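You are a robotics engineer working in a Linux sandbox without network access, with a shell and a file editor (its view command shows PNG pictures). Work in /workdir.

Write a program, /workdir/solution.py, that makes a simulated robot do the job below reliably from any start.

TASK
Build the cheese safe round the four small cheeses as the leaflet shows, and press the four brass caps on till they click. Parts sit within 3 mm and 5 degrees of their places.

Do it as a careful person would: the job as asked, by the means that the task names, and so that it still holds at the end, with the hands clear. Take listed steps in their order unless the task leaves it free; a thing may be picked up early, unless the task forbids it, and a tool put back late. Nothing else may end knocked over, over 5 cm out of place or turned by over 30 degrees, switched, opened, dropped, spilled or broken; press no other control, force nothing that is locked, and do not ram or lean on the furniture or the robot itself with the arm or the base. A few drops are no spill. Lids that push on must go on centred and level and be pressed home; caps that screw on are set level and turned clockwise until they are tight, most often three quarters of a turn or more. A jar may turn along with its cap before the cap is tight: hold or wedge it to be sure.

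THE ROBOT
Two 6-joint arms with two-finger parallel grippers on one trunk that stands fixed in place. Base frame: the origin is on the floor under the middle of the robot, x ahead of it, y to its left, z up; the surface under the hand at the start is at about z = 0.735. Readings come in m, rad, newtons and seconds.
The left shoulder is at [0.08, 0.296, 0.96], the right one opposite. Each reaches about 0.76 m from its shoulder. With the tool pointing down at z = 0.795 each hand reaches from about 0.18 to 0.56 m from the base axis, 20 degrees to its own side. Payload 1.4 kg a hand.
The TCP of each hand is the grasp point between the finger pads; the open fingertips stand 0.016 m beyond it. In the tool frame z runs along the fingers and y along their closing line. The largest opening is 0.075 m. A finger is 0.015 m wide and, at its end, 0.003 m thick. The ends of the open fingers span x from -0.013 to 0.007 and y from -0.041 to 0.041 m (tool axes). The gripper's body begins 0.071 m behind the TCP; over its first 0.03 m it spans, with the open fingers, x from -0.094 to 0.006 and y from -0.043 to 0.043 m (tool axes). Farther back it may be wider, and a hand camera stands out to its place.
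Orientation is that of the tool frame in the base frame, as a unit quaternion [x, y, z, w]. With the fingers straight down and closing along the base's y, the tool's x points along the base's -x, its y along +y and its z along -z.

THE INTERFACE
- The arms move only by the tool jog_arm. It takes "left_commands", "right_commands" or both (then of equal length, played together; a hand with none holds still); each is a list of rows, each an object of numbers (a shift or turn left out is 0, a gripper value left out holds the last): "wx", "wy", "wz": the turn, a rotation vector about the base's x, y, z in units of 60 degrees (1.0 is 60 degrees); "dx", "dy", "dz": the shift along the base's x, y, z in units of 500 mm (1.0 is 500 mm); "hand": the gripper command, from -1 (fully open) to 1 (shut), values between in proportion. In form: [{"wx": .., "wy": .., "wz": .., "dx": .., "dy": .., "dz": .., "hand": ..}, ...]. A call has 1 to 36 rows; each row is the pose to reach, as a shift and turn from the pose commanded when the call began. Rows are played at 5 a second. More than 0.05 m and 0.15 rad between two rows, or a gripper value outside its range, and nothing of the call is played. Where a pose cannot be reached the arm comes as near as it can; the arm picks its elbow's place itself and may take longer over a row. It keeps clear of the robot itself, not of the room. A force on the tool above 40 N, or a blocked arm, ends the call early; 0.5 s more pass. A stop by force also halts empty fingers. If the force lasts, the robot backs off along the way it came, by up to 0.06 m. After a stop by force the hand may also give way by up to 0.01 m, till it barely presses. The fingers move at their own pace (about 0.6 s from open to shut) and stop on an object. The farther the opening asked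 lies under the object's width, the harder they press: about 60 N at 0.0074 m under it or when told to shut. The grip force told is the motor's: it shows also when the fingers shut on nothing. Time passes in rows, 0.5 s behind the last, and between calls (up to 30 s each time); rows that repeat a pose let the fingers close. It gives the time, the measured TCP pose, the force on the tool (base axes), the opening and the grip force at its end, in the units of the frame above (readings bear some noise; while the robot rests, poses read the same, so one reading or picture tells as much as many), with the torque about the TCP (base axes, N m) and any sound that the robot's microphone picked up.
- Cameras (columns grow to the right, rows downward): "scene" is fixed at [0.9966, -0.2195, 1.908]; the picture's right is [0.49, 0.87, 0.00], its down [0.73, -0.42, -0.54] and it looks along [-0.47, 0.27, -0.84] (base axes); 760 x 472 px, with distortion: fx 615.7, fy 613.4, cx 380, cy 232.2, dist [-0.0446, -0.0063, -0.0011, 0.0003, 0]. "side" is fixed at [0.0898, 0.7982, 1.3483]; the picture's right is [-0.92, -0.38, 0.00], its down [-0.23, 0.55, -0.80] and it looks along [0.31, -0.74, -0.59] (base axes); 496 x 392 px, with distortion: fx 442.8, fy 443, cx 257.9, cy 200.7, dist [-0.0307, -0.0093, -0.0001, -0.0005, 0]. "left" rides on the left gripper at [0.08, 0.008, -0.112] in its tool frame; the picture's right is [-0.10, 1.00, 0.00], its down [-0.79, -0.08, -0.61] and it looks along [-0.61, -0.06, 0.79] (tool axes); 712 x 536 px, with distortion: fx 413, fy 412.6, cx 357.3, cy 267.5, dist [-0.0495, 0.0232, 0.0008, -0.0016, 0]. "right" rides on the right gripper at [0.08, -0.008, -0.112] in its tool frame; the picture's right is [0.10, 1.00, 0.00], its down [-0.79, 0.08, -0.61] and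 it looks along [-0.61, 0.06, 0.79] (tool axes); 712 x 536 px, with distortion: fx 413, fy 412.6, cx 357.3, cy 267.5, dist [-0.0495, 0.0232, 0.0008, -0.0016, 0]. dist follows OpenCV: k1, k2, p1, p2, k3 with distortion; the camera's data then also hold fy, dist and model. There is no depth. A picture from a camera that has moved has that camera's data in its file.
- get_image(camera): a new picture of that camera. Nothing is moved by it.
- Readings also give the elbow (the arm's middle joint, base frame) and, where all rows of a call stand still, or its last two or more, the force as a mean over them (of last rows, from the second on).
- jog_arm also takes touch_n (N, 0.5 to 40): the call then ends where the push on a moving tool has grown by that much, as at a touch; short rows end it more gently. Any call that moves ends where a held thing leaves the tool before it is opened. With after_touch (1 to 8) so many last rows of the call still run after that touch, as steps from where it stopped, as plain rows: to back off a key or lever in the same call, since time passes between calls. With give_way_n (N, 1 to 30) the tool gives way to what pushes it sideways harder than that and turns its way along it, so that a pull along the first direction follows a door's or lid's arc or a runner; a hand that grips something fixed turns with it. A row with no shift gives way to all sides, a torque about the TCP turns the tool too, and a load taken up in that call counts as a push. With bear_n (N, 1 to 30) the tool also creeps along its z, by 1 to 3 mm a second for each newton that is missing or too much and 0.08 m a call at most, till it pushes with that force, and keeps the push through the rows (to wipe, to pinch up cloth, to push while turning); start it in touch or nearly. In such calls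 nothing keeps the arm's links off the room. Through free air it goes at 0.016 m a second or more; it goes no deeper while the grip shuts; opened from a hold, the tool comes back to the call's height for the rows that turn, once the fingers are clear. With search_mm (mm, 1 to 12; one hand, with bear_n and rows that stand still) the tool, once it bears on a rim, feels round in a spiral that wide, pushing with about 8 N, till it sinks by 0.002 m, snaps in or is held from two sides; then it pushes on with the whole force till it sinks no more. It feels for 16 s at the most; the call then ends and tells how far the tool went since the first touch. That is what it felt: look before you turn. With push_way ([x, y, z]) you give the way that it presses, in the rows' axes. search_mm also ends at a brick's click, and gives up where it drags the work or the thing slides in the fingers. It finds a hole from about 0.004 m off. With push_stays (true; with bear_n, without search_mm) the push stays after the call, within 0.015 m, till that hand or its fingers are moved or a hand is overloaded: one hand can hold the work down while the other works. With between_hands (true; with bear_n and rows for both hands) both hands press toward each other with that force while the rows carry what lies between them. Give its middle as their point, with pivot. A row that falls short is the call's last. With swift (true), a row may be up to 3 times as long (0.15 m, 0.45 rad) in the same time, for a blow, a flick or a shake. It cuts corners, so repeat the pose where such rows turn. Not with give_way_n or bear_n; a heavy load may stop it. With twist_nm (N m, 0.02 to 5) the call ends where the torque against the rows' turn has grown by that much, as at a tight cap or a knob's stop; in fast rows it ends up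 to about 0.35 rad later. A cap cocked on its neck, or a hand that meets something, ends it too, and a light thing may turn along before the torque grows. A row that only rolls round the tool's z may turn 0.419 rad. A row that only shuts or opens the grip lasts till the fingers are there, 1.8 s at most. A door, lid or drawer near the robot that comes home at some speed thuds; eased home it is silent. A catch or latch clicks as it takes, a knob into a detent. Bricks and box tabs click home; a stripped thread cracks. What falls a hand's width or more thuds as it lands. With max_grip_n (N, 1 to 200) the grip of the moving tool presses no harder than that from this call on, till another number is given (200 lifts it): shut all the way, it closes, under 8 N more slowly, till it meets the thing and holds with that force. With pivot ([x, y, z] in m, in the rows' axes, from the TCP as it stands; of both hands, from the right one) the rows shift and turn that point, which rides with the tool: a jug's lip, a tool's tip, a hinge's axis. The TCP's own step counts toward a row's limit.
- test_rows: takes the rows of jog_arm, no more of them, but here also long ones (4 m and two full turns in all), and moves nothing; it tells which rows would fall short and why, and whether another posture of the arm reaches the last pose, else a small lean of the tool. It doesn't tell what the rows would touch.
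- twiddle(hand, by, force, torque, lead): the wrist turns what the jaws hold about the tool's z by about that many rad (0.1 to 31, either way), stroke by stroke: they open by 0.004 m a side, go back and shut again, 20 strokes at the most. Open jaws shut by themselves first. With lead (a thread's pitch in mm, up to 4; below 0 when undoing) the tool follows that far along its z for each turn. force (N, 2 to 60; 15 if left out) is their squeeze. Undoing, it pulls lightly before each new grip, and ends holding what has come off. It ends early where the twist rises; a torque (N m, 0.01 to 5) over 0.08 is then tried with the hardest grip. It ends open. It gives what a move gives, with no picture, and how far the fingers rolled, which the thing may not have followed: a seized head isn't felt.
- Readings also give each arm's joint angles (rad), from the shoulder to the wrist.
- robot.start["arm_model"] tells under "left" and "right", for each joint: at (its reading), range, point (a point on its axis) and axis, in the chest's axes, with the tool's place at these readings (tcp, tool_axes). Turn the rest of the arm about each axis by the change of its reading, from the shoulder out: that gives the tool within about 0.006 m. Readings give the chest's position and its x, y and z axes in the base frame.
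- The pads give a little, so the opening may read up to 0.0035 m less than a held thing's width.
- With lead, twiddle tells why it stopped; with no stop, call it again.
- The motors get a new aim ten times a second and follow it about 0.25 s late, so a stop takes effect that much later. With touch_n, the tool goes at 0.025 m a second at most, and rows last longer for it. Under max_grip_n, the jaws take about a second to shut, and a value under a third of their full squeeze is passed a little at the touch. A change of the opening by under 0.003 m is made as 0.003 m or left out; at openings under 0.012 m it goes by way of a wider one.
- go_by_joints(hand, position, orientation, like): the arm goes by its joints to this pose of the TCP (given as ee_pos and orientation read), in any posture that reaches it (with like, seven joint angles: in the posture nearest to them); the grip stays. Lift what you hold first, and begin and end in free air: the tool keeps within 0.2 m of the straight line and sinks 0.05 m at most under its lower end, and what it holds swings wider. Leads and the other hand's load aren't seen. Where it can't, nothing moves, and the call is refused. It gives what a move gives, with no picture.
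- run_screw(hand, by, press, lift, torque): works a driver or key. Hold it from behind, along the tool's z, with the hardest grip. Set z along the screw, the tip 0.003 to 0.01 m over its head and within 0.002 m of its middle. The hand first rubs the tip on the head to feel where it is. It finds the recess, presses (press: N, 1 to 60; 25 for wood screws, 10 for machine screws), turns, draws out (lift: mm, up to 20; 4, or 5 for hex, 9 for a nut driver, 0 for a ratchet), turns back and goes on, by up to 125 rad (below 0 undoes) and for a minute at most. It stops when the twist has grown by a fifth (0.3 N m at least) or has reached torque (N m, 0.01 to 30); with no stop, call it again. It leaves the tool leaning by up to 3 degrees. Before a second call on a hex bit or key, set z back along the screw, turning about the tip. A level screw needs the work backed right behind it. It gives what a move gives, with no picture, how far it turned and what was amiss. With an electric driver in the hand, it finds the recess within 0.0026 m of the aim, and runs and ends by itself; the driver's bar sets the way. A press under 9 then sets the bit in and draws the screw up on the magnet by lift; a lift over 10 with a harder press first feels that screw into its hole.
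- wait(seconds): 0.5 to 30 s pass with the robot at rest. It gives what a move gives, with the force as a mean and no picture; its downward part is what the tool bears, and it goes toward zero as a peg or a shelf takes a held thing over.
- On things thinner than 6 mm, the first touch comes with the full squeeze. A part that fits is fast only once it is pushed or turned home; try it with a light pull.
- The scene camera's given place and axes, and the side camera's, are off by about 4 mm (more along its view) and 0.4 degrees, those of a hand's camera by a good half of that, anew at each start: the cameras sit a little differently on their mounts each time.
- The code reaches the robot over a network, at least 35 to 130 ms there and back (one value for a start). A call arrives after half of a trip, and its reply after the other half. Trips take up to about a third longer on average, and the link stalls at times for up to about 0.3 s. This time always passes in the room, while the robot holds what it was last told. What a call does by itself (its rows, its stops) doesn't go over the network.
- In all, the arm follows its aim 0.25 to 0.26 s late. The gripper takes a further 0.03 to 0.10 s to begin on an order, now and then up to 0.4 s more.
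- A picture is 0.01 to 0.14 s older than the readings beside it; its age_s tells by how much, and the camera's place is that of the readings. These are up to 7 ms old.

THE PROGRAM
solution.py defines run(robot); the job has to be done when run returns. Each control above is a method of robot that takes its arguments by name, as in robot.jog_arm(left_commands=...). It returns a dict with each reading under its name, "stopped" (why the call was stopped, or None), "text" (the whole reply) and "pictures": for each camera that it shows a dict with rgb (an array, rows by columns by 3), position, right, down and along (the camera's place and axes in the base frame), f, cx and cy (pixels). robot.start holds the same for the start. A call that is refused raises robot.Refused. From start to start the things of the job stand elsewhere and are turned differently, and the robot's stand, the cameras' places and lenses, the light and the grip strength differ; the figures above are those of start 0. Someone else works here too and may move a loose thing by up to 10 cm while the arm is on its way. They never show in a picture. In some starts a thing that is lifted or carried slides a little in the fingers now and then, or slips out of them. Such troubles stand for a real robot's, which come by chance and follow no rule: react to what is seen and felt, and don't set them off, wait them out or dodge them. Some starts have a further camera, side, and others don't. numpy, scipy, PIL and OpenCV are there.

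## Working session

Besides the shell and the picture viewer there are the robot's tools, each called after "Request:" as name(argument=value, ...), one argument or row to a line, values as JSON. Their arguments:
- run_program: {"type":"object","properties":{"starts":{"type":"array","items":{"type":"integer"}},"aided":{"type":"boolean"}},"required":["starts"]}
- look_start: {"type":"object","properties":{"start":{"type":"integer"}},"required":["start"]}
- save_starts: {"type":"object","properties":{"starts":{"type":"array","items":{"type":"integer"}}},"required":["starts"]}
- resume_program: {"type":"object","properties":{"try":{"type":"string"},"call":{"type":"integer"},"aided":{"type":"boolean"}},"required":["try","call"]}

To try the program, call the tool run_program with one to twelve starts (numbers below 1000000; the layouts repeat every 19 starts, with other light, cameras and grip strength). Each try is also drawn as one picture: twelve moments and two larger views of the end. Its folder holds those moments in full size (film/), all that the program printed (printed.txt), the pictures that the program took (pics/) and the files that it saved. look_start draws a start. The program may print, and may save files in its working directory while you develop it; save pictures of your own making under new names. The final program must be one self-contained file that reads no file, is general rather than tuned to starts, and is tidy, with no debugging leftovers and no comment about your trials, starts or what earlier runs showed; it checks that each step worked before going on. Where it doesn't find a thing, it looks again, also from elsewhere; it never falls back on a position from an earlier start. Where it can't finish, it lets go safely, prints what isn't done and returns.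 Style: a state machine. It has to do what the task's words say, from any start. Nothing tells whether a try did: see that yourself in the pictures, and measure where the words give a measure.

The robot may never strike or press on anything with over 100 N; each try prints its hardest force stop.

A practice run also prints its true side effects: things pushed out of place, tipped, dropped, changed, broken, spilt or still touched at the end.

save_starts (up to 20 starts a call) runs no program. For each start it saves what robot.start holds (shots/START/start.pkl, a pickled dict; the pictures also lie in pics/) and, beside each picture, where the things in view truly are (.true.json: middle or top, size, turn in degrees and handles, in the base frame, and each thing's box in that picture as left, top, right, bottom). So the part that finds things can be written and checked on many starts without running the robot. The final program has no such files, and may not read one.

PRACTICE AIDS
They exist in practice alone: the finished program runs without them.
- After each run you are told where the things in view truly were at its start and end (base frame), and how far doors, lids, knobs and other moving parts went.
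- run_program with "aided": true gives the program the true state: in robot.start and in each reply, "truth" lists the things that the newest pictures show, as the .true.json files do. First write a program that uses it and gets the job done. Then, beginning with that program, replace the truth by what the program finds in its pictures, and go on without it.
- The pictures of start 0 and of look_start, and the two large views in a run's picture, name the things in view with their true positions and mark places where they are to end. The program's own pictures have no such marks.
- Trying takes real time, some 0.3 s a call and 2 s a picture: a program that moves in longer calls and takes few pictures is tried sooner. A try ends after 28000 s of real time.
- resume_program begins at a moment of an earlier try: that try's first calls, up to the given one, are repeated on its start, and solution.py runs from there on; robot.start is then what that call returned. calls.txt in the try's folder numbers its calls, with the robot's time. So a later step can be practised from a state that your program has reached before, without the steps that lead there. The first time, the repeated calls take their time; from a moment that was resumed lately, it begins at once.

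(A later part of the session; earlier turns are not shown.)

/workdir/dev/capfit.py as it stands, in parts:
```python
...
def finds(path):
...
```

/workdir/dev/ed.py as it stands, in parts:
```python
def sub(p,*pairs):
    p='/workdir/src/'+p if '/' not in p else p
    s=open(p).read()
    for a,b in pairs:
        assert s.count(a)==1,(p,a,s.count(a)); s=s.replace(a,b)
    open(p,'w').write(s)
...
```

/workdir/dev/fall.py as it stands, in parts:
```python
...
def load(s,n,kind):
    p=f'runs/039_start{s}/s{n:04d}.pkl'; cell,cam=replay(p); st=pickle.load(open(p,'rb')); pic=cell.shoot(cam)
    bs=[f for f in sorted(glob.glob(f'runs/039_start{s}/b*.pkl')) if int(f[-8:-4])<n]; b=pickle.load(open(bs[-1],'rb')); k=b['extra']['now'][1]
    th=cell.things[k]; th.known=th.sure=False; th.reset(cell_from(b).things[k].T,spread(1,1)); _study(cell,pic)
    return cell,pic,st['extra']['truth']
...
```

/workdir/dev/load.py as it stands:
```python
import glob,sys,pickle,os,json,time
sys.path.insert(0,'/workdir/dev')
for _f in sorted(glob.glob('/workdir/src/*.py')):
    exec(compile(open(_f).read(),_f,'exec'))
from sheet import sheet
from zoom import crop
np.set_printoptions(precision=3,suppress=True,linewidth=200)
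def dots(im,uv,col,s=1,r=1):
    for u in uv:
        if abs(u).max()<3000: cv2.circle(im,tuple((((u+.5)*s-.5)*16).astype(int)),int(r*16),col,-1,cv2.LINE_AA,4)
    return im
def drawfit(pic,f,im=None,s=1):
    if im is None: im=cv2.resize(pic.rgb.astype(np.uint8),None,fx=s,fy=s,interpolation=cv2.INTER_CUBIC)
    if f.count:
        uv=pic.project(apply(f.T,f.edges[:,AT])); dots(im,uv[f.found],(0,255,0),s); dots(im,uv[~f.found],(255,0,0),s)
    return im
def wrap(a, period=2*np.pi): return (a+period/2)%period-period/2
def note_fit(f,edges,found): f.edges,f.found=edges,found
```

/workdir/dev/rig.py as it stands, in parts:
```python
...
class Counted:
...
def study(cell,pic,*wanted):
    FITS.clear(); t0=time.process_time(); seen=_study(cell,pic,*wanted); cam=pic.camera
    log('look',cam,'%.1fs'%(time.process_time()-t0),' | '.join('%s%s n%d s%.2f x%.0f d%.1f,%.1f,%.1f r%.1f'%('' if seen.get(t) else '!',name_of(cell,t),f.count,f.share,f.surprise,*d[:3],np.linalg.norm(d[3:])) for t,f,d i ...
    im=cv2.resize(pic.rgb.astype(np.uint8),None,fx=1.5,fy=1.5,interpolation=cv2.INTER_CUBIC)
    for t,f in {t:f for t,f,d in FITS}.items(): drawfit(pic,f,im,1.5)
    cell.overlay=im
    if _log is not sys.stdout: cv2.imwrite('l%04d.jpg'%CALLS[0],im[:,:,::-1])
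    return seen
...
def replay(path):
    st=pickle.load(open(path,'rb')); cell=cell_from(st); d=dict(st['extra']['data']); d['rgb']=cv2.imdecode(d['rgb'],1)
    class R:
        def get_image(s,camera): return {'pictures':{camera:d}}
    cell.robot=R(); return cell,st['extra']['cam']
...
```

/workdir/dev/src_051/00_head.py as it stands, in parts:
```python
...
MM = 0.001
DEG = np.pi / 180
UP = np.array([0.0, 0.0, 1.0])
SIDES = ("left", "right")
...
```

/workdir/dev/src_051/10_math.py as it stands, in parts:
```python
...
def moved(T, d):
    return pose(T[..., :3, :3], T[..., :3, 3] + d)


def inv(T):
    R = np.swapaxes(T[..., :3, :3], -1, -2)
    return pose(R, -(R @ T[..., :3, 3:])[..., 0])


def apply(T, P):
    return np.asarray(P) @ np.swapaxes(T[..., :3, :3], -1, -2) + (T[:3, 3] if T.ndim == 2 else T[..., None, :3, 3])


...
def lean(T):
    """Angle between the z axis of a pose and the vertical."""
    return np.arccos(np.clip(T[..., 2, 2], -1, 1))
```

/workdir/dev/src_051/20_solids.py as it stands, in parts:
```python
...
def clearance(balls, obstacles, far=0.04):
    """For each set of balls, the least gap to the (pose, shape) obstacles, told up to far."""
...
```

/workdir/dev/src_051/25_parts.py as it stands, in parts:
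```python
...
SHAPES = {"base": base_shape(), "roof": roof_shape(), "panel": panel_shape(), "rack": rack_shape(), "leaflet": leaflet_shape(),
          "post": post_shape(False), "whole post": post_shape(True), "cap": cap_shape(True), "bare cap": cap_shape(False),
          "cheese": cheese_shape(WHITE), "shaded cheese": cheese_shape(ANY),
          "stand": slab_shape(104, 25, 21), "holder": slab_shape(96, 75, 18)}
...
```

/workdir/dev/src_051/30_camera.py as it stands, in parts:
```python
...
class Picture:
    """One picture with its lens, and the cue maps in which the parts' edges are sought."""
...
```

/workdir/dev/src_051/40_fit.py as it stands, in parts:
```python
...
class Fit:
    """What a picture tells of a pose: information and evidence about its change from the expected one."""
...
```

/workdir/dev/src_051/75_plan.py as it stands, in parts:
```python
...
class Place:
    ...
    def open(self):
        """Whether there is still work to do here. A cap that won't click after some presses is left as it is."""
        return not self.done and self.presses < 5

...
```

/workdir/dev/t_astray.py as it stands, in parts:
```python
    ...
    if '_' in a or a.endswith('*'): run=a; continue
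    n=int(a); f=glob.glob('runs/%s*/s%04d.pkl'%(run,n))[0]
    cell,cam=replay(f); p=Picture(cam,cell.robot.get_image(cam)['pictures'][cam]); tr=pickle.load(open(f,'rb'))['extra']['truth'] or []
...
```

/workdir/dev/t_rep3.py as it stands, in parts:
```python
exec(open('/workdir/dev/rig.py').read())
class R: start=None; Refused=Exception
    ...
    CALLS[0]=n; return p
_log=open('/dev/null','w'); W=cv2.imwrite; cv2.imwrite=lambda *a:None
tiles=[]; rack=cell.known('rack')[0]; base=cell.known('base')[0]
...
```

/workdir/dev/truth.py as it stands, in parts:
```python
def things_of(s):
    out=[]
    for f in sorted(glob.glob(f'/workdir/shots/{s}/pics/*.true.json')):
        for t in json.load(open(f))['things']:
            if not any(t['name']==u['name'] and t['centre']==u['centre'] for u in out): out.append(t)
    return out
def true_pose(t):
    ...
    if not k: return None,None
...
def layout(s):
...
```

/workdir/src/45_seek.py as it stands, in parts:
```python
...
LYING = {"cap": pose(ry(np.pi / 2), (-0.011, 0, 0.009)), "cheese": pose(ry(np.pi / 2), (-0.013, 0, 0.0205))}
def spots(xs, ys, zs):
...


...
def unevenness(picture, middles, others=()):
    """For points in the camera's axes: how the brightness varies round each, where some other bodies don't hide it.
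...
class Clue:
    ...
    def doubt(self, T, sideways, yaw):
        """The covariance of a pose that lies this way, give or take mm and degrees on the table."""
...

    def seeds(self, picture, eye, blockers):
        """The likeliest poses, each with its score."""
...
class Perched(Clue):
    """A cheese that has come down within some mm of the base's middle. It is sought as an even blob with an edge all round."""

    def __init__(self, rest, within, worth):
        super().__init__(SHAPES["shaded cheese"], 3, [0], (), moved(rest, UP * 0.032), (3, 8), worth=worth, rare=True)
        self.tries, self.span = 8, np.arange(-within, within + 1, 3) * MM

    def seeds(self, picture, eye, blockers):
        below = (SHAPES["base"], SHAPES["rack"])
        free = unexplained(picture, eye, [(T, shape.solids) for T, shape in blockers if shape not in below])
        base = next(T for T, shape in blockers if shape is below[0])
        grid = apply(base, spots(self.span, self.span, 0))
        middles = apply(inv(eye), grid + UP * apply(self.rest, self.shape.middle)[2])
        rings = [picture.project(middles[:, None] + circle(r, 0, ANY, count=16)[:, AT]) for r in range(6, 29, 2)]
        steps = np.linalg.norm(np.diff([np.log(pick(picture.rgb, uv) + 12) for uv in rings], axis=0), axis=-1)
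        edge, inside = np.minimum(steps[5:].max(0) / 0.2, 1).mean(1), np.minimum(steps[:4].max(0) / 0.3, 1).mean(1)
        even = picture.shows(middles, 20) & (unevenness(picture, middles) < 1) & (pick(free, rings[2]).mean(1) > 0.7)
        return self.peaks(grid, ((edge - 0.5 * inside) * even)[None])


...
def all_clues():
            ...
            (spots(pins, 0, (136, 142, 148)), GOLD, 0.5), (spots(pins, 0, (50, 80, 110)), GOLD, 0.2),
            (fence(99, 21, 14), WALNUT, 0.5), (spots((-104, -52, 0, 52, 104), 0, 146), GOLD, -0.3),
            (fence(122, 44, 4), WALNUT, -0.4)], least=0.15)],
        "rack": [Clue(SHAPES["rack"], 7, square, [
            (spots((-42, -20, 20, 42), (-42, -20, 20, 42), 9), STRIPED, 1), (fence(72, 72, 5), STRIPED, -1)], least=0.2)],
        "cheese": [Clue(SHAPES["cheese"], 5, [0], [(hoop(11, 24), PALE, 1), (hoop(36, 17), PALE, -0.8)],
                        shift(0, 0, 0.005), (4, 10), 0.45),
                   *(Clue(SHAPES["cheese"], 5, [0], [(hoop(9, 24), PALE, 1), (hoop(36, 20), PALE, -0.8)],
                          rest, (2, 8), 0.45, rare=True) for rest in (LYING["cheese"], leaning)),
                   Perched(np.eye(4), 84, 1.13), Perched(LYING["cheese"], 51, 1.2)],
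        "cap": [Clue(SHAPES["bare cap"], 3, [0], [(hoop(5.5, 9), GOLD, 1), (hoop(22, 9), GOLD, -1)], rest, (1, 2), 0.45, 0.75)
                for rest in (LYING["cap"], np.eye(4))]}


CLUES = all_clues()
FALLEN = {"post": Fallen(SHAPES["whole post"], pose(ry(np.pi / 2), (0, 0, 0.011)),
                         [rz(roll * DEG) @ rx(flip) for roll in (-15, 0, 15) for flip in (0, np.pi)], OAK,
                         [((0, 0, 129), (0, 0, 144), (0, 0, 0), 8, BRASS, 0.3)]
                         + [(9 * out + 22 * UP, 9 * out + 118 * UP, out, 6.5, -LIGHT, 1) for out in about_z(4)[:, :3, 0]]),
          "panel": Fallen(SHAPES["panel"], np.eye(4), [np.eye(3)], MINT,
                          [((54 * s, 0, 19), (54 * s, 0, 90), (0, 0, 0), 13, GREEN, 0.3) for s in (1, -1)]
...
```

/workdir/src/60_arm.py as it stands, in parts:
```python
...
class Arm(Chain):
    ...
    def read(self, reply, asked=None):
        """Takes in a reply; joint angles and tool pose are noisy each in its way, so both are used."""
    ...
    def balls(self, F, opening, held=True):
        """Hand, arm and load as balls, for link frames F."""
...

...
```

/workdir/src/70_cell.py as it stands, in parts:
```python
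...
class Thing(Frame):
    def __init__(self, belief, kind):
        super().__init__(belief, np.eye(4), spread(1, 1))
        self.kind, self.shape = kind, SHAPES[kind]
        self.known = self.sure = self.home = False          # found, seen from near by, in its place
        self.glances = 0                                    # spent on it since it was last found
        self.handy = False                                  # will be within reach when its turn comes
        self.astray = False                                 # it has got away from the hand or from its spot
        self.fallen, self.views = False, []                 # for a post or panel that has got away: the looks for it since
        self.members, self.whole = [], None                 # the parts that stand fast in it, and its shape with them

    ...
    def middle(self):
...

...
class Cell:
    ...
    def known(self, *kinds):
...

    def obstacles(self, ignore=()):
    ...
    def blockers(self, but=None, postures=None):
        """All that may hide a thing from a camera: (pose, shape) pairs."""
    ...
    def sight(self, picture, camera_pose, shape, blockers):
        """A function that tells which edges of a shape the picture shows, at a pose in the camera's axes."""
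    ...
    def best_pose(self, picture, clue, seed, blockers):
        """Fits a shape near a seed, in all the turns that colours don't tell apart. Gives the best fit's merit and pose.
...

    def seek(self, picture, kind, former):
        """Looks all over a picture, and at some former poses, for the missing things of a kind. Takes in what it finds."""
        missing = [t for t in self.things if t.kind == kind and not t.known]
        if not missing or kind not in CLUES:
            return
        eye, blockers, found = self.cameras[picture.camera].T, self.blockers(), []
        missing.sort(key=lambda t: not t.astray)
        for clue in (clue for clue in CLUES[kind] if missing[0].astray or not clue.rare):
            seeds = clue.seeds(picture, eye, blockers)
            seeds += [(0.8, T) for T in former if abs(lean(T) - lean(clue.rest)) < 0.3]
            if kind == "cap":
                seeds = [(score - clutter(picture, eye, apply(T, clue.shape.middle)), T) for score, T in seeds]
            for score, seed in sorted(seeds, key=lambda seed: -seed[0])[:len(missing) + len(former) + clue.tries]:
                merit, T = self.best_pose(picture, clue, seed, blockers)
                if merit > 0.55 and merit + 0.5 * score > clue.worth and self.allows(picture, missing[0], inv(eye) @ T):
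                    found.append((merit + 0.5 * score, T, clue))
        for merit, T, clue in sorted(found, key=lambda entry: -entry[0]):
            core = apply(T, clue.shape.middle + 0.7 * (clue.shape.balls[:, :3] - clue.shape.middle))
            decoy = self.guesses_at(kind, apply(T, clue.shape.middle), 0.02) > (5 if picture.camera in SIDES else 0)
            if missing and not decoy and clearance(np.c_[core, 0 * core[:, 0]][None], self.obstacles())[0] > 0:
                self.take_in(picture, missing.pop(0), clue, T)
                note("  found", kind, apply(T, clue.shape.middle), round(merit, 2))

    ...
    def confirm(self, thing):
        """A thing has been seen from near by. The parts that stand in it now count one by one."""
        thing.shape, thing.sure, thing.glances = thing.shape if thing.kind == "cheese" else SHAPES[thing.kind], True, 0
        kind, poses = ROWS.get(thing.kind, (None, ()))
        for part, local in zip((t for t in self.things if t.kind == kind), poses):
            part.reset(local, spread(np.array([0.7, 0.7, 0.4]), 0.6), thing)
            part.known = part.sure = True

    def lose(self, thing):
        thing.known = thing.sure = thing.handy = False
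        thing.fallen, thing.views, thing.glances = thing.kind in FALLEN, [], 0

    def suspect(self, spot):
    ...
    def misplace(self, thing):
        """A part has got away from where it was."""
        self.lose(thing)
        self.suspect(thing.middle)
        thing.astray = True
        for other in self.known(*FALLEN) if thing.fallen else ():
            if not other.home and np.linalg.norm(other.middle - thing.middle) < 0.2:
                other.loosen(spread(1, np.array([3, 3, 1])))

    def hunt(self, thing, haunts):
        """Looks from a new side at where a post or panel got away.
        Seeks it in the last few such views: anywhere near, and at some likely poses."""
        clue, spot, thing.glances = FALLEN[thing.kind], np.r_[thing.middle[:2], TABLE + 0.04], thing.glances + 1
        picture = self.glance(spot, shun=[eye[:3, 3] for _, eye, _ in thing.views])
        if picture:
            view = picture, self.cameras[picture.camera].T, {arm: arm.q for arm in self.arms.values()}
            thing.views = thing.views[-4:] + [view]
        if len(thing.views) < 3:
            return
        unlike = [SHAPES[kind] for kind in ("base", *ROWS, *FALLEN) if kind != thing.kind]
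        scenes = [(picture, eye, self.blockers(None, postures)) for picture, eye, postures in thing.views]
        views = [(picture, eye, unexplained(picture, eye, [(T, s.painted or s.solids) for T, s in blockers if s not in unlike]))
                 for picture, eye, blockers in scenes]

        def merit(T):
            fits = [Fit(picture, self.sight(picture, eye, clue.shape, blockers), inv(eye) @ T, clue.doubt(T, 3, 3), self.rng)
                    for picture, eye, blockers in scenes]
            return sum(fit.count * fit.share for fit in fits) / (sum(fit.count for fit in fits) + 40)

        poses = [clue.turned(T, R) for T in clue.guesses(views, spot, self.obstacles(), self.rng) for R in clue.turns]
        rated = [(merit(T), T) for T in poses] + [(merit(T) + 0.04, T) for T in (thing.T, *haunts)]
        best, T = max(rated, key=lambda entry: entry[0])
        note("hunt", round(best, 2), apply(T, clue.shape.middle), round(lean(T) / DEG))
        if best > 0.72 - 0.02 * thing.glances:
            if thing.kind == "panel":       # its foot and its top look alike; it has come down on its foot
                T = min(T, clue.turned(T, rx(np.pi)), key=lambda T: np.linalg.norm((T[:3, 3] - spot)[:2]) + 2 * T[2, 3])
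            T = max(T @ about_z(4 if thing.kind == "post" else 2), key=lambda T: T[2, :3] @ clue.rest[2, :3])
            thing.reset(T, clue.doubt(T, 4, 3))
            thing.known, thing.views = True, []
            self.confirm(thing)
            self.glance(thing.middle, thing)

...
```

View /workdir/v/a.png

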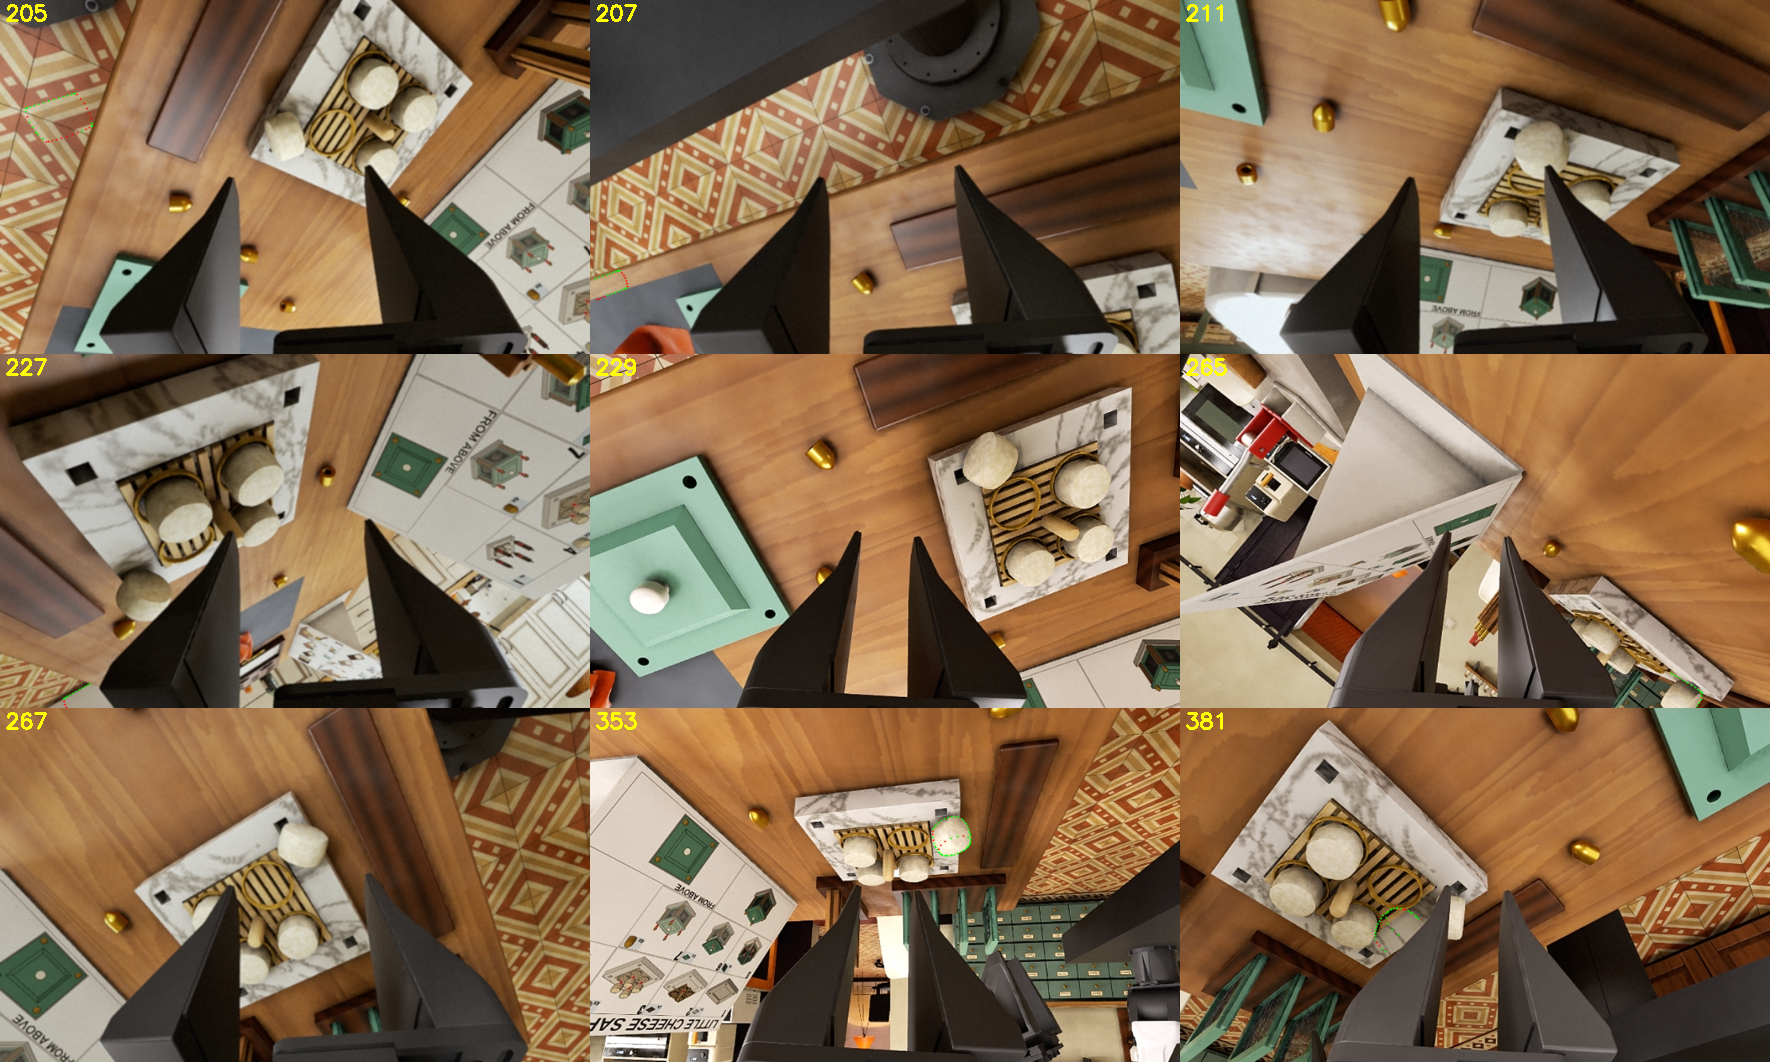

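```bash
cd /workdir && cat src/30_camera.py src/40_fit.py; grep -n "cheese" src/25_parts.py src/75_plan.py
```

```text
# ---------------------------------------------------------------- pictures

class Picture:
    """One picture with its lens, and the cue maps in which the parts' edges are sought."""

    def __init__(self, camera, data):
        self.camera = camera
        self.rgb = np.asarray(data["rgb"], np.float32)
        self.focal = np.array([data["f"], data.get("fy", data["f"])])
        self.centre = np.array([data["cx"], data["cy"]]) - 0.5
        self.dist = np.asarray(data.get("dist", np.zeros(5)), float)
        self.size = np.array(self.rgb.shape[1::-1])
        u, _, v = np.linalg.svd(np.array([data["right"], data["down"], data["along"]]).T)
        self.given = pose(u @ v, data["position"])
        self.maps = {}

    def project(self, P):
        xy = P[..., :2] / np.maximum(P[..., 2:], 1e-3)
        x, y = xy[..., 0], xy[..., 1]
        k1, k2, p1, p2 = self.dist[:4]
        r = np.minimum(x * x + y * y, 1.6)
        gain = 1 + r * (k1 + k2 * r)
        bent = np.stack([x * gain + 2 * p1 * x * y + p2 * (r + 2 * x * x),
                         y * gain + 2 * p2 * x * y + p1 * (r + 2 * y * y)], -1)
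        return bent * self.focal + self.centre

    def rays(self, uv):
        K = np.array([[self.focal[0], 0, self.centre[0]], [0, self.focal[1], self.centre[1]], [0, 0, 1]])
        xy = cv2.undistortPoints(np.asarray(uv, float).reshape(-1, 1, 2), K, self.dist).reshape(-1, 2)
        return np.c_[xy, np.ones(len(xy))]

    def shows(self, P, border=4):
        uv = self.project(P)
        return (P[..., 2] > 0.02) & np.all((uv > border) & (uv < self.size - 1 - border), -1)

    def cues(self, blur):
        """Maps in which a part stands out by about one from what is round it."""
        if blur not in self.maps:
            if blur == 0:
                r, g, b = cv2.split(np.log(cv2.GaussianBlur(self.rgb, (0, 0), 0.7) + 12))
                light, green, brass = (r + g + b) / 3, (g - r) / 0.3, (0.3 * r + 0.7 * g - b) / 0.35
                self.maps[0] = np.stack([b / 0.45, green, light / 0.25, brass, -light / 0.5, light / 0.2, green, brass])
            else:
                self.maps[blur] = np.stack([cv2.GaussianBlur(m, (0, 0), blur) for m in self.cues(0)])
        return self.maps[blur]

    def tints(self):
        """Maps, from 0 to 1, of how well each pixel has the kit's colours."""
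        def above(x, width):
            return np.clip(0.5 + x / width, 0, 1)

        def blurred(image, width):
            return cv2.GaussianBlur(image, (0, 0), width)

        r, g, b = cv2.split(np.log(blurred(self.rgb, 0.7) + 12))
        red, yellow, light = r - g, g - b, (r + g + b) / 3
        grain = blurred(np.abs(light - blurred(light, 2)), 2.5)
        neutral = above(0.17 - red, 0.1) * above(red + 0.1, 0.08) * above(0.33 - yellow, 0.14)
        return np.stack([neutral * above(light - 4.85, 0.5),
                         above(-0.1 - red, 0.1) * above(yellow + 0.03, 0.1),
                         above(yellow - 0.72, 0.3) * above(0.58 - red, 0.2),
                         above(4.4 - light, 0.5) * above(red - 0.15, 0.2),
                         above(grain - 0.06, 0.08) * blurred(above(yellow - 0.25, 0.2) * above(0.35 - red, 0.1), 2),
                         above(yellow - 0.48, 0.3) * above(red - 0.03, 0.1)])


def pick(image, uv):
    uv = uv.astype(np.float32)
    return cv2.remap(image, uv[..., 0], uv[..., 1], cv2.INTER_LINEAR, borderMode=cv2.BORDER_REPLICATE)


def contrast(maps, cue, inside, outside):
    """How well the cue maps step down from the inside points to the outside ones; edges run along axis 1."""
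    step = np.zeros(inside.shape[:2], np.float32)
    for c in np.unique(cue):
        own = cue == c
        d = pick(maps[c], inside[:, own]) - pick(maps[c], outside[:, own])
        if c == SHINY:
            d = np.maximum(d, 0.6 * (pick(maps[LIGHT], inside[:, own]) - pick(maps[LIGHT], outside[:, own])))
        step[:, own] = np.abs(d) * 0.7 if c == ANY else d
    return np.clip(step, -0.4, 1)


# ---------------------------------------------------------------- fitting a shape to a picture

class Outline:
    """Edge samples of a shape at a pose T in the camera's axes, as they fall in the picture."""

    def __init__(self, picture, edges, T):
        self.edges, self.cue = edges, edges[:, CUE].astype(int)
        P = apply(T, edges[:, AT])
        self.uv = picture.project(P)
        along = unit(picture.project(P + 1e-4 * edges[:, ALONG] @ T[:3, :3].T) - self.uv)
        normal = np.c_[-along[:, 1], along[:, 0]]
        inward = picture.project(P + 1e-4 * edges[:, INWARD] @ T[:3, :3].T) - self.uv
        self.normal = normal * np.where((normal * inward).sum(1) < 0, -1, 1)[:, None]
        n = self.normal * picture.focal / P[:, 2:]
        pull = np.c_[n, -(n * P[:, :2]).sum(1) / P[:, 2]] @ T[:3, :3]
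        self.slope = np.c_[pull, np.cross(edges[:, AT], pull)]      # pixels along the normal per change of pose

    def weigh(self, root):
        """For a doubt of root times its transpose: how each sample moves with it, and how much each should count.
        The few samples that alone fix some direction count for more."""
        slope = self.slope @ root
        say = (slope @ np.linalg.inv(slope.T @ slope + np.eye(6) * len(slope) * 0.05) * slope).sum(1) + 1e-9
        return slope, 0.4 / len(say) + 0.6 * say / say.sum()


def search_pose(picture, edges, T, root, rng):
    """Coarse to fine random search for the pose, among those that the doubt allows, whose edges show best."""
    edges = edges[::max(1, len(edges) // 130)]
    outline = Outline(picture, edges, T)
    slope, weight = outline.weigh(root)
    gram = slope.T @ (slope * weight[:, None])
    reach = np.sqrt(np.trace(gram))
    if reach < 1.2:
        return T
    levels = [w for w in (12, 8, 5, 3, 2, 1.5) if w <= max(1.5, 0.6 * reach)]
    z = np.vstack([np.zeros((1, 6)), rng.normal(size=(int(np.clip(120 * reach, 300, 1800)), 6)) * 1.25])
    for width in levels + [1.5]:
        d = z @ root.T
        R = T[:3, :3] @ Rotation.from_rotvec(d[:, 3:]).as_matrix()
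        P = edges[:, AT] @ R.transpose(0, 2, 1) + apply(T, d[:, :3])[:, None]
        uv = picture.project(P.astype(np.float32))
        step = contrast(picture.cues(width / 2 if width > 2 else 0), outline.cue,
                        uv + outline.normal * width, uv - outline.normal * width)
        step[np.any((uv < 1) | (uv > picture.size - 2), -1)] = 0.15
        order = np.argsort(0.006 * (z ** 2).sum(1) - step @ weight)
        best = z[order[:24]]
        jitter = np.linalg.cholesky(np.linalg.inv(gram * (3.0 / width) ** 2 + np.eye(6) * 3))
        z = np.vstack([best, np.repeat(best, 18, 0) + rng.normal(size=(24 * 18, 6)) @ jitter.T])
    return T @ step_pose(root @ best[0])


def find_edges(picture, outline, reach):
    """For each sample: the distance to the likeliest edge along its normal, and how clear that edge is."""
    s = np.arange(-np.ceil(reach) - 2, np.ceil(reach) + 2.1, 0.5)
    path = outline.uv + s[:, None, None] * outline.normal
    beside = np.c_[-outline.normal[:, 1], outline.normal[:, 0]]
    colour = sum(pick(picture.rgb, path + beside * k) for k in (-1.0, 0.0, 1.0)) / 3
    change = np.linalg.norm(colour[3:] + colour[2:-1] - colour[1:-2] - colour[:-3], axis=2) / 2
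    middle, s = (path[1:-2] + path[2:-1]) / 2, (s[1:-2] + s[2:-1]) / 2
    clear = contrast(picture.cues(0), outline.cue, middle + 1.5 * outline.normal, middle - 1.5 * outline.normal)
    clear = np.maximum(clear, np.minimum(change / 25, 0.7 * (outline.cue == ANY) + 0.45 * (outline.cue >= GLOSSY)))
    peak = np.zeros(change.shape, bool)
    peak[1:-1] = (change[1:-1] >= change[2:]) & (change[1:-1] > change[:-2]) & (change[1:-1] > 3)
    merit = peak * clear * np.sqrt(np.minimum(change, 30)) * np.exp(-(s[:, None] / reach) ** 2)
    k, i = np.clip(merit.argmax(0), 1, len(s) - 2), np.arange(len(outline.uv))
    a, b, c = change[k - 1, i], change[k, i], change[k + 1, i]
    offset = s[k] + 0.5 * np.clip(0.5 * (a - c) / np.minimum(a - 2 * b + c, -1e-6), -1, 1)
    return offset, np.where(merit[k, i] > 0, np.clip((clear[k, i] - 0.1) / 0.5, 0, 1), 0)


class Fit:
    """What a picture tells of a pose: information and evidence about its change from the expected one."""

    def __init__(self, picture, visible, expected, cov, rng, rough=0.25 * MM):
        self.T, self.share, self.count, self.surprise = expected, 0.0, 0, 0.0
        edges = visible(expected)
        if len(edges) < 8:
            return
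        root = np.linalg.cholesky(cov + np.eye(6) * 1e-14)
        T = search_pose(picture, edges, expected, root, rng)
        prior, glare = np.linalg.inv(cov + np.eye(6) * 1e-14), 0.0
        blur = np.hypot(1, rough * picture.focal[0] / np.percentile(apply(T, edges[:, AT])[:, 2], 25))
        for turn, reach in enumerate(np.array([2, 1, 0.5, 0]) + 1.5 * blur):
            if turn < 2:
                edges = visible(T)
                if len(edges) < 8:
                    return
            outline = Outline(picture, edges, T)
            offset, clear = find_edges(picture, outline, reach)
            now = pose_step(inv(expected) @ T)
            wanted = offset + outline.slope @ now
            for _ in range(4):
                weight = clear / (1 + ((wanted - outline.slope @ now - glare) / (0.4 * reach)) ** 2) ** 2
                weight /= (0.35 * blur) ** 2 * (3 + weight.sum() / 25)       # neighbouring samples share their errors
                common = weight / (weight.sum() + (0.3 * blur) ** -2)        # all edges may show a little too far out or in
                pull = (outline.slope - common @ outline.slope) * weight[:, None]
                self.information, self.evidence = pull.T @ outline.slope, pull.T @ wanted
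                now = np.linalg.solve(prior + self.information, self.evidence)
                glare = common @ (wanted - outline.slope @ now)
            T = expected @ step_pose(now)
        miss = np.abs(wanted - outline.slope @ now - glare)
        found = (clear > 0.3) & (miss < blur)
        note_fit(self, edges, found)
        self.T, self.count, self.share = T, len(edges), found @ outline.weigh(root)[1]
        self.surprise, self.misfit = now @ prior @ now, np.where(found, miss / blur, 1).mean()

src/25_parts.py:41:def cheese_shape(cue):
src/25_parts.py:105:          "cheese": cheese_shape(WHITE), "shaded cheese": cheese_shape(ANY),
src/75_plan.py:5:ENTRIES = {"rack": RECESS, "cheese": 3, "post": SHOULDER, "panel": POST_TOP - SHOULDER, "roof": 23, "cap": 11}
src/75_plan.py:16:        self.turns = about_z({"panel": 2, "cheese": 24, "cap": 24}.get(kind, 4))
src/75_plan.py:34:        level = np.linalg.norm(offset[3:5]) < {"cheese": 4.5, "cap": 12}.get(self.kind, 2.2) * DEG
src/75_plan.py:93:    cheeses = [Place("cheese", rack, (*RING * c, DECK)) for c in CORNERS]
src/75_plan.py:100:    return [[rack], cheeses, posts, panels, [roof], caps]
src/75_plan.py:140:def lying_cheese_grips(tilts):
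src/75_plan.py:141:    """Across a cheese that lies on its side. Either face may become its top."""
src/75_plan.py:143:        grip = inv(LYING["cheese"]) @ tool_pose((0, 0, 0.0205), yaw, tilt * DEG) @ shift(0, 0, -0.011)
src/75_plan.py:172:    "cheese": Handling(40.5, 2, 8, 35, [*upright_grips(24, [(0, 24, 0)], range(-30, 55, 7)),
src/75_plan.py:174:    "lying cheese": Handling(40.5, 2, 8, 35, lying_cheese_grips(range(-54, 55, 3))),
```

```bash
cd /workdir && sed -n 1,200p dev/rig.py | grep -n "def replay" -A22; cat > dev/t_pool.py <<'EOF'
exec(open('/workdir/dev/rig.py').read())
_log=open('/dev/null','w'); cv2.imwrite=lambda *a:None
CLUES['cheese'][4]=Perched(LYING['cheese'],84,1.2)
views=[]
for a in sys.argv[1:]:
    if '_' in a: run=a; continue
    if a=='-': views=[]; continue
    n=int(a); f=glob.glob('runs/%s*/s%04d.pkl'%(run,n))[0]
    cell,cam=replay(f); p=Picture(cam,cell.robot.get_image(cam)['pictures'][cam]); tr=pickle.load(open(f,'rb'))['extra']['truth'] or []
    t=next(t for t in cell.things if t.kind=='cheese' and (t.astray or not t.home and not t.hand)); t.known=t.sure=False; t.astray=True; cell.dropped=[]
    cell.study(p); eye=cell.cameras[cam].T; bl=cell.blockers()
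    homes=[o.middle for o in cell.known('cheese')]
    us=[u for u in tr if 'cheese' in u['name'] and min(np.linalg.norm(u['centre']-h) for h in homes)>.012]
    u=us[0] if us else None
    rows=[]
    for k,clue in enumerate(CLUES['cheese']):
        for score,seed in clue.seeds(p,eye,bl)[:1+clue.tries]:
            m,T=cell.best_pose(p,clue,seed,bl)
            if m<.55: continue
            core=apply(T,clue.shape.middle+0.7*(clue.shape.balls[:,:3]-clue.shape.middle)); cl=clearance(np.c_[core,0*core[:,0]][None],cell.obstacles())[0]
            others=[(inv(o)@eye,s) for o,s in bl]; un=unevenness(p,apply(inv(eye)@T,clue.shape.middle),others)[0]
            fits=[Fit(q,cell.sight(q,e,clue.shape,b),inv(e)@T,clue.doubt(T,2.5,4),cell.rng,clue.shape.rough) for q,e,b in views[-4:]]
            rows.append((m+.5*score,'  c%d sc %.2f m %.2f err %3.0f lean %3.0f clear %4.1f un %.2f | '%(k,score,m,np.linalg.norm(apply(T,clue.shape.middle)-u['centre'])*1e3 if u else 999,lean(T)/DEG,cl*1e3,un)+' '.join('%.2f/%d'%(f.share,f.count) for f in fits)))
    print(n,cam,'true',u and (np.round(u['centre'],3),u['tilt']))
    for _,r in sorted(rows,reverse=True)[:6]: print(r)
    views.append((p,eye,bl))
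EOF
python3 dev/t_pool.py 060_ 205 207 209 211 227 229 265 267 353 381
```

```text
69:def replay(path):
70-    st=pickle.load(open(path,'rb')); cell=cell_from(st); d=dict(st['extra']['data']); d['rgb']=cv2.imdecode(d['rgb'],1)
71-    class R:
72-        def get_image(s,camera): return {'pictures':{camera:d}}
73-    cell.robot=R(); return cell,st['extra']['cam']
74-def resume(robot,path):
75-    st=pickle.load(open(glob.glob('/workdir/runs/'+path)[0],'rb')); return cell_from(st,Counted(robot,st['call'])),st['extra']
76-note=log
77-def lenses(cell):
78-    st=pickle.load(open('/workdir/shots/0/start.pkl','rb')); cell.lenses={k:Picture(k,v) for k,v in st['pictures'].items()}
79-def save_builder(b,state):
80-    cell=b.cell; ix=lambda t: None if t is None else cell.things.index(t); P=sum(b.steps,[]) if b.steps else []
81-    d={k:v for k,v in b.__dict__.items() if k not in('cell','steps','move','arm','thing','how','glances','resume')}
82-    H=lambda h:[k for k in HANDLING if HANDLING[k] is h][0]
83-    m=None if not b.move else {k:(v.side if k=='arm' else ix(v) if k=='thing' else H(v) if k=='how' else (P.index(v) if v in P else ('slot',ix(v.carrier.thing),v.local) if isinstance(v,Slot) else v and v.poses) if k=='place' else v) for k,v in b.move.__dict__.items()}
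84-    save(cell,'b%04d.pkl'%CALLS[0],state=state.__name__,placed=[ix(p.thing) for p in P],done=[p.done for p in P],presses=[p.presses for p in P],resume=b.resume.__name__,now=(b.arm and b.arm.side,ix(b.thing),b.how and H(b.how)),move=m,rest=d)
85-def load_builder(robot,path):
86-    cell,ex=resume(robot,path); b=Builder(cell); b.__dict__.update(ex['rest']); b.steps=places(cell.known('base')[0]) if ex['placed'] else []; P=sum(b.steps or [],[])
87-    for p,i in zip(P,ex['placed']): p.thing=None if i is None else cell.things[i]
88-    for p,d in zip(P,ex.get('done',[])): p.done=d
89-    for p,d in zip(P,ex.get('presses',[])): p.presses=d
90-    if 'done' not in ex:
91-        for p in P:
205 left true (array([ 0.4 , -0.01,  0.78]), 93)
  c4 sc 0.87 m 0.79 err  49 lean  67 clear  8.9 un 0.09 | 
  c4 sc 0.80 m 0.73 err  87 lean  67 clear  8.1 un 0.32 | 
  c4 sc 0.79 m 0.72 err   3 lean  90 clear  7.8 un 0.37 | 
  c4 sc 0.70 m 0.70 err 119 lean  86 clear  9.0 un 0.55 | 
  c3 sc 0.87 m 0.60 err  51 lean   3 clear  4.4 un 0.06 | 
  c4 sc 0.73 m 0.66 err 145 lean  76 clear  8.3 un 0.39 | 
207 left true (array([ 0.4 , -0.01,  0.78]), 93)
  c4 sc 0.62 m 0.84 err  88 lean  80 clear 10.8 un 0.70 | 0.69/58
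  c4 sc 0.61 m 0.74 err 116 lean  77 clear  6.5 un 1.64 | 0.65/27
  c4 sc 0.54 m 0.76 err 119 lean  77 clear  4.6 un 0.55 | 0.79/41
  c3 sc 0.69 m 0.66 err  89 lean   2 clear  2.3 un 0.70 | 0.72/59
  c4 sc 0.66 m 0.66 err 111 lean  85 clear  5.7 un 0.86 | 0.56/32
  c1 sc 0.56 m 0.67 err 506 lean  96 clear 40.0 un 0.11 | 0.57/31
209 right true (array([ 0.4 , -0.01,  0.78]), 93)
211 left true (array([ 0.4 , -0.01,  0.78]), 93)
  c4 sc 0.82 m 0.89 err   4 lean  95 clear  6.3 un 0.22 | 0.76/58 0.00/0 0.00/0
  c3 sc 0.79 m 0.69 err   6 lean   5 clear  5.5 un 0.21 | 0.71/59 0.00/0 0.00/0
  c4 sc 0.73 m 0.65 err  89 lean  99 clear 12.0 un 0.55 | 0.25/58 0.00/0 0.00/0
  c3 sc 0.73 m 0.65 err  96 lean  23 clear  2.5 un 0.44 | 0.52/49 0.00/0 0.00/0
  c4 sc 0.73 m 0.63 err  44 lean  73 clear  6.5 un 0.17 | 0.38/58 0.00/0 0.00/0
  c3 sc 0.68 m 0.64 err 165 lean  19 clear 10.0 un 0.17 | 0.48/14 0.00/0 0.00/0
227 left true (array([ 0.4 , -0.01,  0.78]), 93)
  c4 sc 0.80 m 0.92 err   7 lean  93 clear  3.2 un 0.56 | 0.75/58 0.00/0 0.00/0 0.88/52
  c4 sc 0.69 m 0.79 err 114 lean  80 clear 13.3 un 0.29 | 0.67/40 0.41/33 0.00/0 0.43/58
  c4 sc 0.84 m 0.68 err 100 lean  79 clear  9.2 un 0.25 | 0.43/52 0.54/37 0.00/0 0.57/58
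  c4 sc 0.73 m 0.73 err   7 lean  94 clear 10.2 un 0.53 | 0.59/58 0.00/0 0.00/0 0.91/53
  c3 sc 0.79 m 0.69 err  22 lean  10 clear  1.1 un 0.48 | 0.56/57 0.00/0 0.00/0 0.67/55
  c0 sc 0.71 m 0.67 err 262 lean  18 clear 40.0 un 0.07 | 0.32/58 0.28/40 0.00/0 0.00/0
229 right true (array([ 0.4 , -0.01,  0.78]), 93)
  c4 sc 0.87 m 0.89 err   7 lean  89 clear  9.4 un 0.22 | 0.00/0 0.00/0 0.75/54 0.97/44
  c4 sc 0.79 m 0.79 err  48 lean 102 clear  6.7 un 0.20 | 0.00/0 0.00/0 0.44/46 0.27/42
  c1 sc 0.50 m 0.93 err 274 lean 101 clear 40.0 un 1.22 | 0.42/58 0.00/0 0.00/0 0.37/32
  c4 sc 0.85 m 0.71 err  36 lean  77 clear 12.0 un 0.17 | 0.00/0 0.00/0 0.47/51 0.60/43
  c4 sc 0.80 m 0.73 err  75 lean  83 clear 13.3 un 0.72 | 0.72/10 0.00/0 0.68/58 0.46/59
  c3 sc 0.87 m 0.65 err   5 lean   4 clear  5.5 un 0.22 | 0.00/0 0.00/0 0.73/52 0.65/40
265 right true (array([ 0.4 , -0.01,  0.78]), 93)
  c4 sc 0.76 m 0.89 err  18 lean  99 clear  6.9 un 0.90 | 0.00/0 0.50/52 1.00/31 0.65/58
  c4 sc 0.72 m 0.88 err  35 lean  88 clear  8.2 un 1.10 | 0.00/0 0.44/58 0.32/27 0.53/58
  c3 sc 0.75 m 0.81 err  11 lean   1 clear  7.0 un 0.86 | 0.00/0 0.60/50 0.73/39 0.77/56
  c3 sc 0.72 m 0.75 err  40 lean   7 clear  8.6 un 1.03 | 0.00/0 0.49/58 0.28/18 0.49/56
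  c1 sc 0.69 m 0.59 err 373 lean 103 clear 17.5 un 0.47 | 0.00/0 0.00/0 0.00/0 0.00/0
267 left true (array([ 0.4 , -0.01,  0.78]), 93)
  c4 sc 0.87 m 0.81 err   5 lean  90 clear  8.0 un 0.21 | 0.91/52 0.90/44 0.84/58 0.82/24
  c4 sc 0.87 m 0.74 err  37 lean  89 clear  8.6 un 0.07 | 0.56/51 0.73/36 0.79/41 0.00/0
  c3 sc 0.88 m 0.62 err   6 lean  10 clear  3.7 un 0.22 | 0.78/52 0.68/39 0.78/59 0.87/15
  c3 sc 0.87 m 0.62 err  42 lean  11 clear  3.4 un 0.08 | 0.59/54 0.83/36 0.66/56 0.00/0
  c3 sc 0.76 m 0.66 err 133 lean   7 clear -4.6 un 0.36 | 0.43/44 0.45/17 0.73/41 0.77/24
  c4 sc 0.77 m 0.64 err  78 lean  96 clear  8.6 un 0.45 | 0.65/58 0.43/59 0.69/58 0.00/0
353 right true (array([ 0.4 , -0.01,  0.78]), 93)
  c4 sc 0.88 m 0.91 err   3 lean  91 clear  5.3 un 0.19 | 0.82/44 0.82/58 0.93/23 0.74/58
  c4 sc 0.77 m 0.82 err  17 lean  87 clear 11.5 un 0.21 | 0.76/34 0.77/58 0.77/18 0.62/42
  c3 sc 0.77 m 0.81 err   4 lean  11 clear  9.7 un 0.20 | 0.68/41 0.79/56 0.79/20 0.56/59
  c3 sc 0.90 m 0.73 err  10 lean  11 clear  2.3 un 0.18 | 0.74/40 0.55/56 0.88/10 0.47/53
  c4 sc 0.71 m 0.82 err  19 lean  90 clear  8.6 un 0.25 | 0.52/28 0.37/58 0.00/0 0.59/41
  c4 sc 0.68 m 0.79 err 170 lean  92 clear 11.5 un 0.32 | 0.55/58 0.38/53 0.00/0 0.81/18
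381 right true (array([ 0.4 , -0.01,  0.78]), 93)
  c4 sc 0.76 m 0.90 err  48 lean  88 clear  7.4 un 0.43 | 0.67/58 0.00/0 0.59/41 0.60/59
  c3 sc 0.81 m 0.85 err  54 lean  20 clear -0.1 un 0.39 | 0.64/58 0.00/0 0.50/58 0.61/52
  c1 sc 0.59 m 0.94 err  36 lean  85 clear -6.8 un 0.21 | 0.28/50 0.38/11 0.18/49 0.34/47
  c2 sc 0.59 m 0.92 err  35 lean  83 clear -6.1 un 0.19 | 0.23/49 0.37/22 0.18/51 0.36/48
  c4 sc 0.74 m 0.81 err 173 lean  85 clear 11.4 un 0.70 | 0.50/52 0.00/0 0.00/0 0.69/35
  c4 sc 0.71 m 0.79 err  38 lean  84 clear  1.7 un 1.02 | 0.69/58 0.00/0 0.69/41 0.68/40
```

```bash
cd /workdir && grep -n "views" dev/rig.py | cut -c1-260; grep -n "rough" src/2*.py; cat > /tmp/e.py <<'EOF'
import sys; sys.path.insert(0,'/workdir/dev')
from ed import *
sub('45_seek.py',('''    """A cheese that has come down within some mm of the base's middle. It is sought as an even blob with an edge all round."""

    def __init__(self, rest, within, worth):
        super().__init__(SHAPES["shaded cheese"], 3, [0], (), moved(rest, UP * 0.032), (3, 8), worth=worth, rare=True)
        self.tries, self.span = 8, np.arange(-within, within + 1, 3) * MM
''','''    """A cheese that has come down on the base or the rack. It is sought as an even blob with an edge all round."""

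    def __init__(self, rest):
        super().__init__(SHAPES["shaded cheese"], 3, [0], (), moved(rest, UP * 0.032), (3, 8), worth=1.12, rare=True)
        self.tries = 8
'''),('spots(self.span, self.span, 0)','spots(*[np.arange(-0.084, 0.085, self.step)] * 2, 0)'),
('Perched(np.eye(4), 84, 1.13), Perched(LYING["cheese"], 51, 1.2)','Perched(np.eye(4)), Perched(LYING["cheese"])'),
('rest, (2, 8), 0.45, rare=True)','rest, (2, 8), 0.45, 1.05, rare=True)'))
sub('70_cell.py',
('''        self.fallen, self.views = False, []                 # for a post or panel that has got away: the looks for it since
''','''        self.fallen = False                                 # a post or panel that has got away, and may lie in any way
        self.views = []                                     # the last few looks for it since it got away
'''),
('''    def seek(self, picture, kind, former):''','''    def remember(self, thing, picture):
        view = picture, self.cameras[picture.camera].T, {arm: arm.q for arm in self.arms.values()}
        thing.views = thing.views[-4:] + [view]

    def scenes(self, thing):
        return [(picture, eye, self.blockers(None, postures)) for picture, eye, postures in thing.views]

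    def support(self, scenes, clue, T, presumed):
        """The share of its edges that some scenes show of a shape at T. Where few edges are in sight, it nears a presumed one."""
        fits = [Fit(picture, self.sight(picture, eye, clue.shape, blockers), inv(eye) @ T, clue.doubt(T, 3, 3),
                    self.rng, clue.shape.rough) for picture, eye, blockers in scenes]
        return (sum(fit.count * fit.share for fit in fits) + 40 * presumed) / (sum(fit.count for fit in fits) + 40)

    def seek(self, picture, kind, former):'''),
('''        """Looks all over a picture, and at some former poses, for the missing things of a kind. Takes in what it finds."""
''','''        """Looks all over a picture, and at some former poses, for the missing things of a kind. Takes in what it finds.
        A cheese that has tumbled looks much like the marble, so the earlier looks for it have to agree."""
'''),
('''        missing.sort(key=lambda t: not t.astray)
''','''        missing.sort(key=lambda t: not t.astray)
        scenes = self.scenes(missing[0])
        if kind == "cheese" and missing[0].astray and picture.camera in SIDES:
            self.remember(missing[0], picture)
'''),
('''                    found.append((merit + 0.5 * score, T, clue))
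''','''                    agreed = self.support(scenes, clue, T, 0.72) - 0.72
                    found += [(merit + 0.5 * score + 2 * agreed, T, clue)] * (agreed > -0.015)
'''),
('''        thing.shape, thing.sure, thing.glances = thing.shape if thing.kind == "cheese" else SHAPES[thing.kind], True, 0
''','''        thing.shape = thing.shape if thing.kind == "cheese" else SHAPES[thing.kind]
        thing.sure, thing.glances, thing.views = True, 0, []
'''),
('''        thing.fallen, thing.views, thing.glances = thing.kind in FALLEN, [], 0
''','''        thing.fallen, thing.glances = thing.kind in FALLEN, 0
'''),
('''        thing.astray = True
''','''        thing.astray, thing.views = True, []
'''),
('''            view = picture, self.cameras[picture.camera].T, {arm: arm.q for arm in self.arms.values()}
            thing.views = thing.views[-4:] + [view]
        if len''','''            self.remember(thing, picture)
        if len'''),
('''        scenes = [(picture, eye, self.blockers(None, postures)) for picture, eye, postures in thing.views]
        views =''','''        scenes = self.scenes(thing)
        views ='''),
('''
        def merit(T):
            fits = [Fit(picture, self.sight(picture, eye, clue.shape, blockers), inv(eye) @ T, clue.doubt(T, 3, 3), self.rng)
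                    for picture, eye, blockers in scenes]
            return sum(fit.count * fit.share for fit in fits) / (sum(fit.count for fit in fits) + 40)

''',''),
('''        rated = [(merit(T), T) for T in poses] + [(merit(T) + 0.04, T) for T in (thing.T, *haunts)]
''','''        rated = [(self.support(scenes, clue, T, 0), T) for T in poses]
        rated += [(self.support(scenes, clue, T, 0) + 0.04, T) for T in (thing.T, *haunts)]
'''),
('''            thing.known, thing.views = True, []
''','''            thing.known = True
'''))
EOF
python3 /tmp/e.py && python3 dev/assemble.py /tmp/new.py && python3 - <<'EOF'
import importlib.util
s=importlib.util.spec_from_file_location('n','/tmp/new.py'); m=importlib.util.module_from_spec(s); s.loader.exec_module(m)
print({k:v.rough for k,v in m.SHAPES.items()})
EOF
```

```text
29:        d={k:(('node',nodes.index(v)) if any(v is m for m in nodes) else v) for k,v in n.__dict__.items() if k not in('belief','cell','shape','reply','members','whole','views')}
43:        if isinstance(n,Thing): n.glances=getattr(n,'glances',0); n.fallen=getattr(n,'fallen',False); n.views=[]; n.astray=getattr(n,'astray',False); M=[B.nodes[i] for i in getattr(n,'members',[])]; n.members=[]; n.whole=None; M and n.carry(M)
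src/20_solids.py:95:    def __init__(self, solids, edges=(), rims=(), rough=0.25, painted=()):
src/20_solids.py:96:        self.solids, self.rims, self.rough, self.painted = solids, rims, rough * MM, painted
src/20_solids.py:119:        """How far points lie outside; beyond far, a rough answer is enough."""
src/25_parts.py:43:    return Shape([body], [circle(18.2, 26, ANY), circle(18.2, 0, ANY, facing=-UP)], [(body, cue)], rough=0.7)
src/25_parts.py:95:    return Shape([card, foot, struts], edges + [oblong(95, 210, 3, WHITE, at=(95, 0), pitch=10)], rough=1.5)
2706 lines; longest [128, 128, 128, 128, 130] over 128: 1 over 140: 0
once: []
{'base': 0.00025, 'roof': 0.00025, 'panel': 0.00025, 'rack': 0.00025, 'leaflet': 0.0015, 'post': 0.00025, 'whole post': 0.00025, 'cap': 0.00025, 'bare cap': 0.00025, 'cheese': 0.0007, 'shaded cheese': 0.0007, 'stand': 0.00025, 'holder': 0.00025}
```

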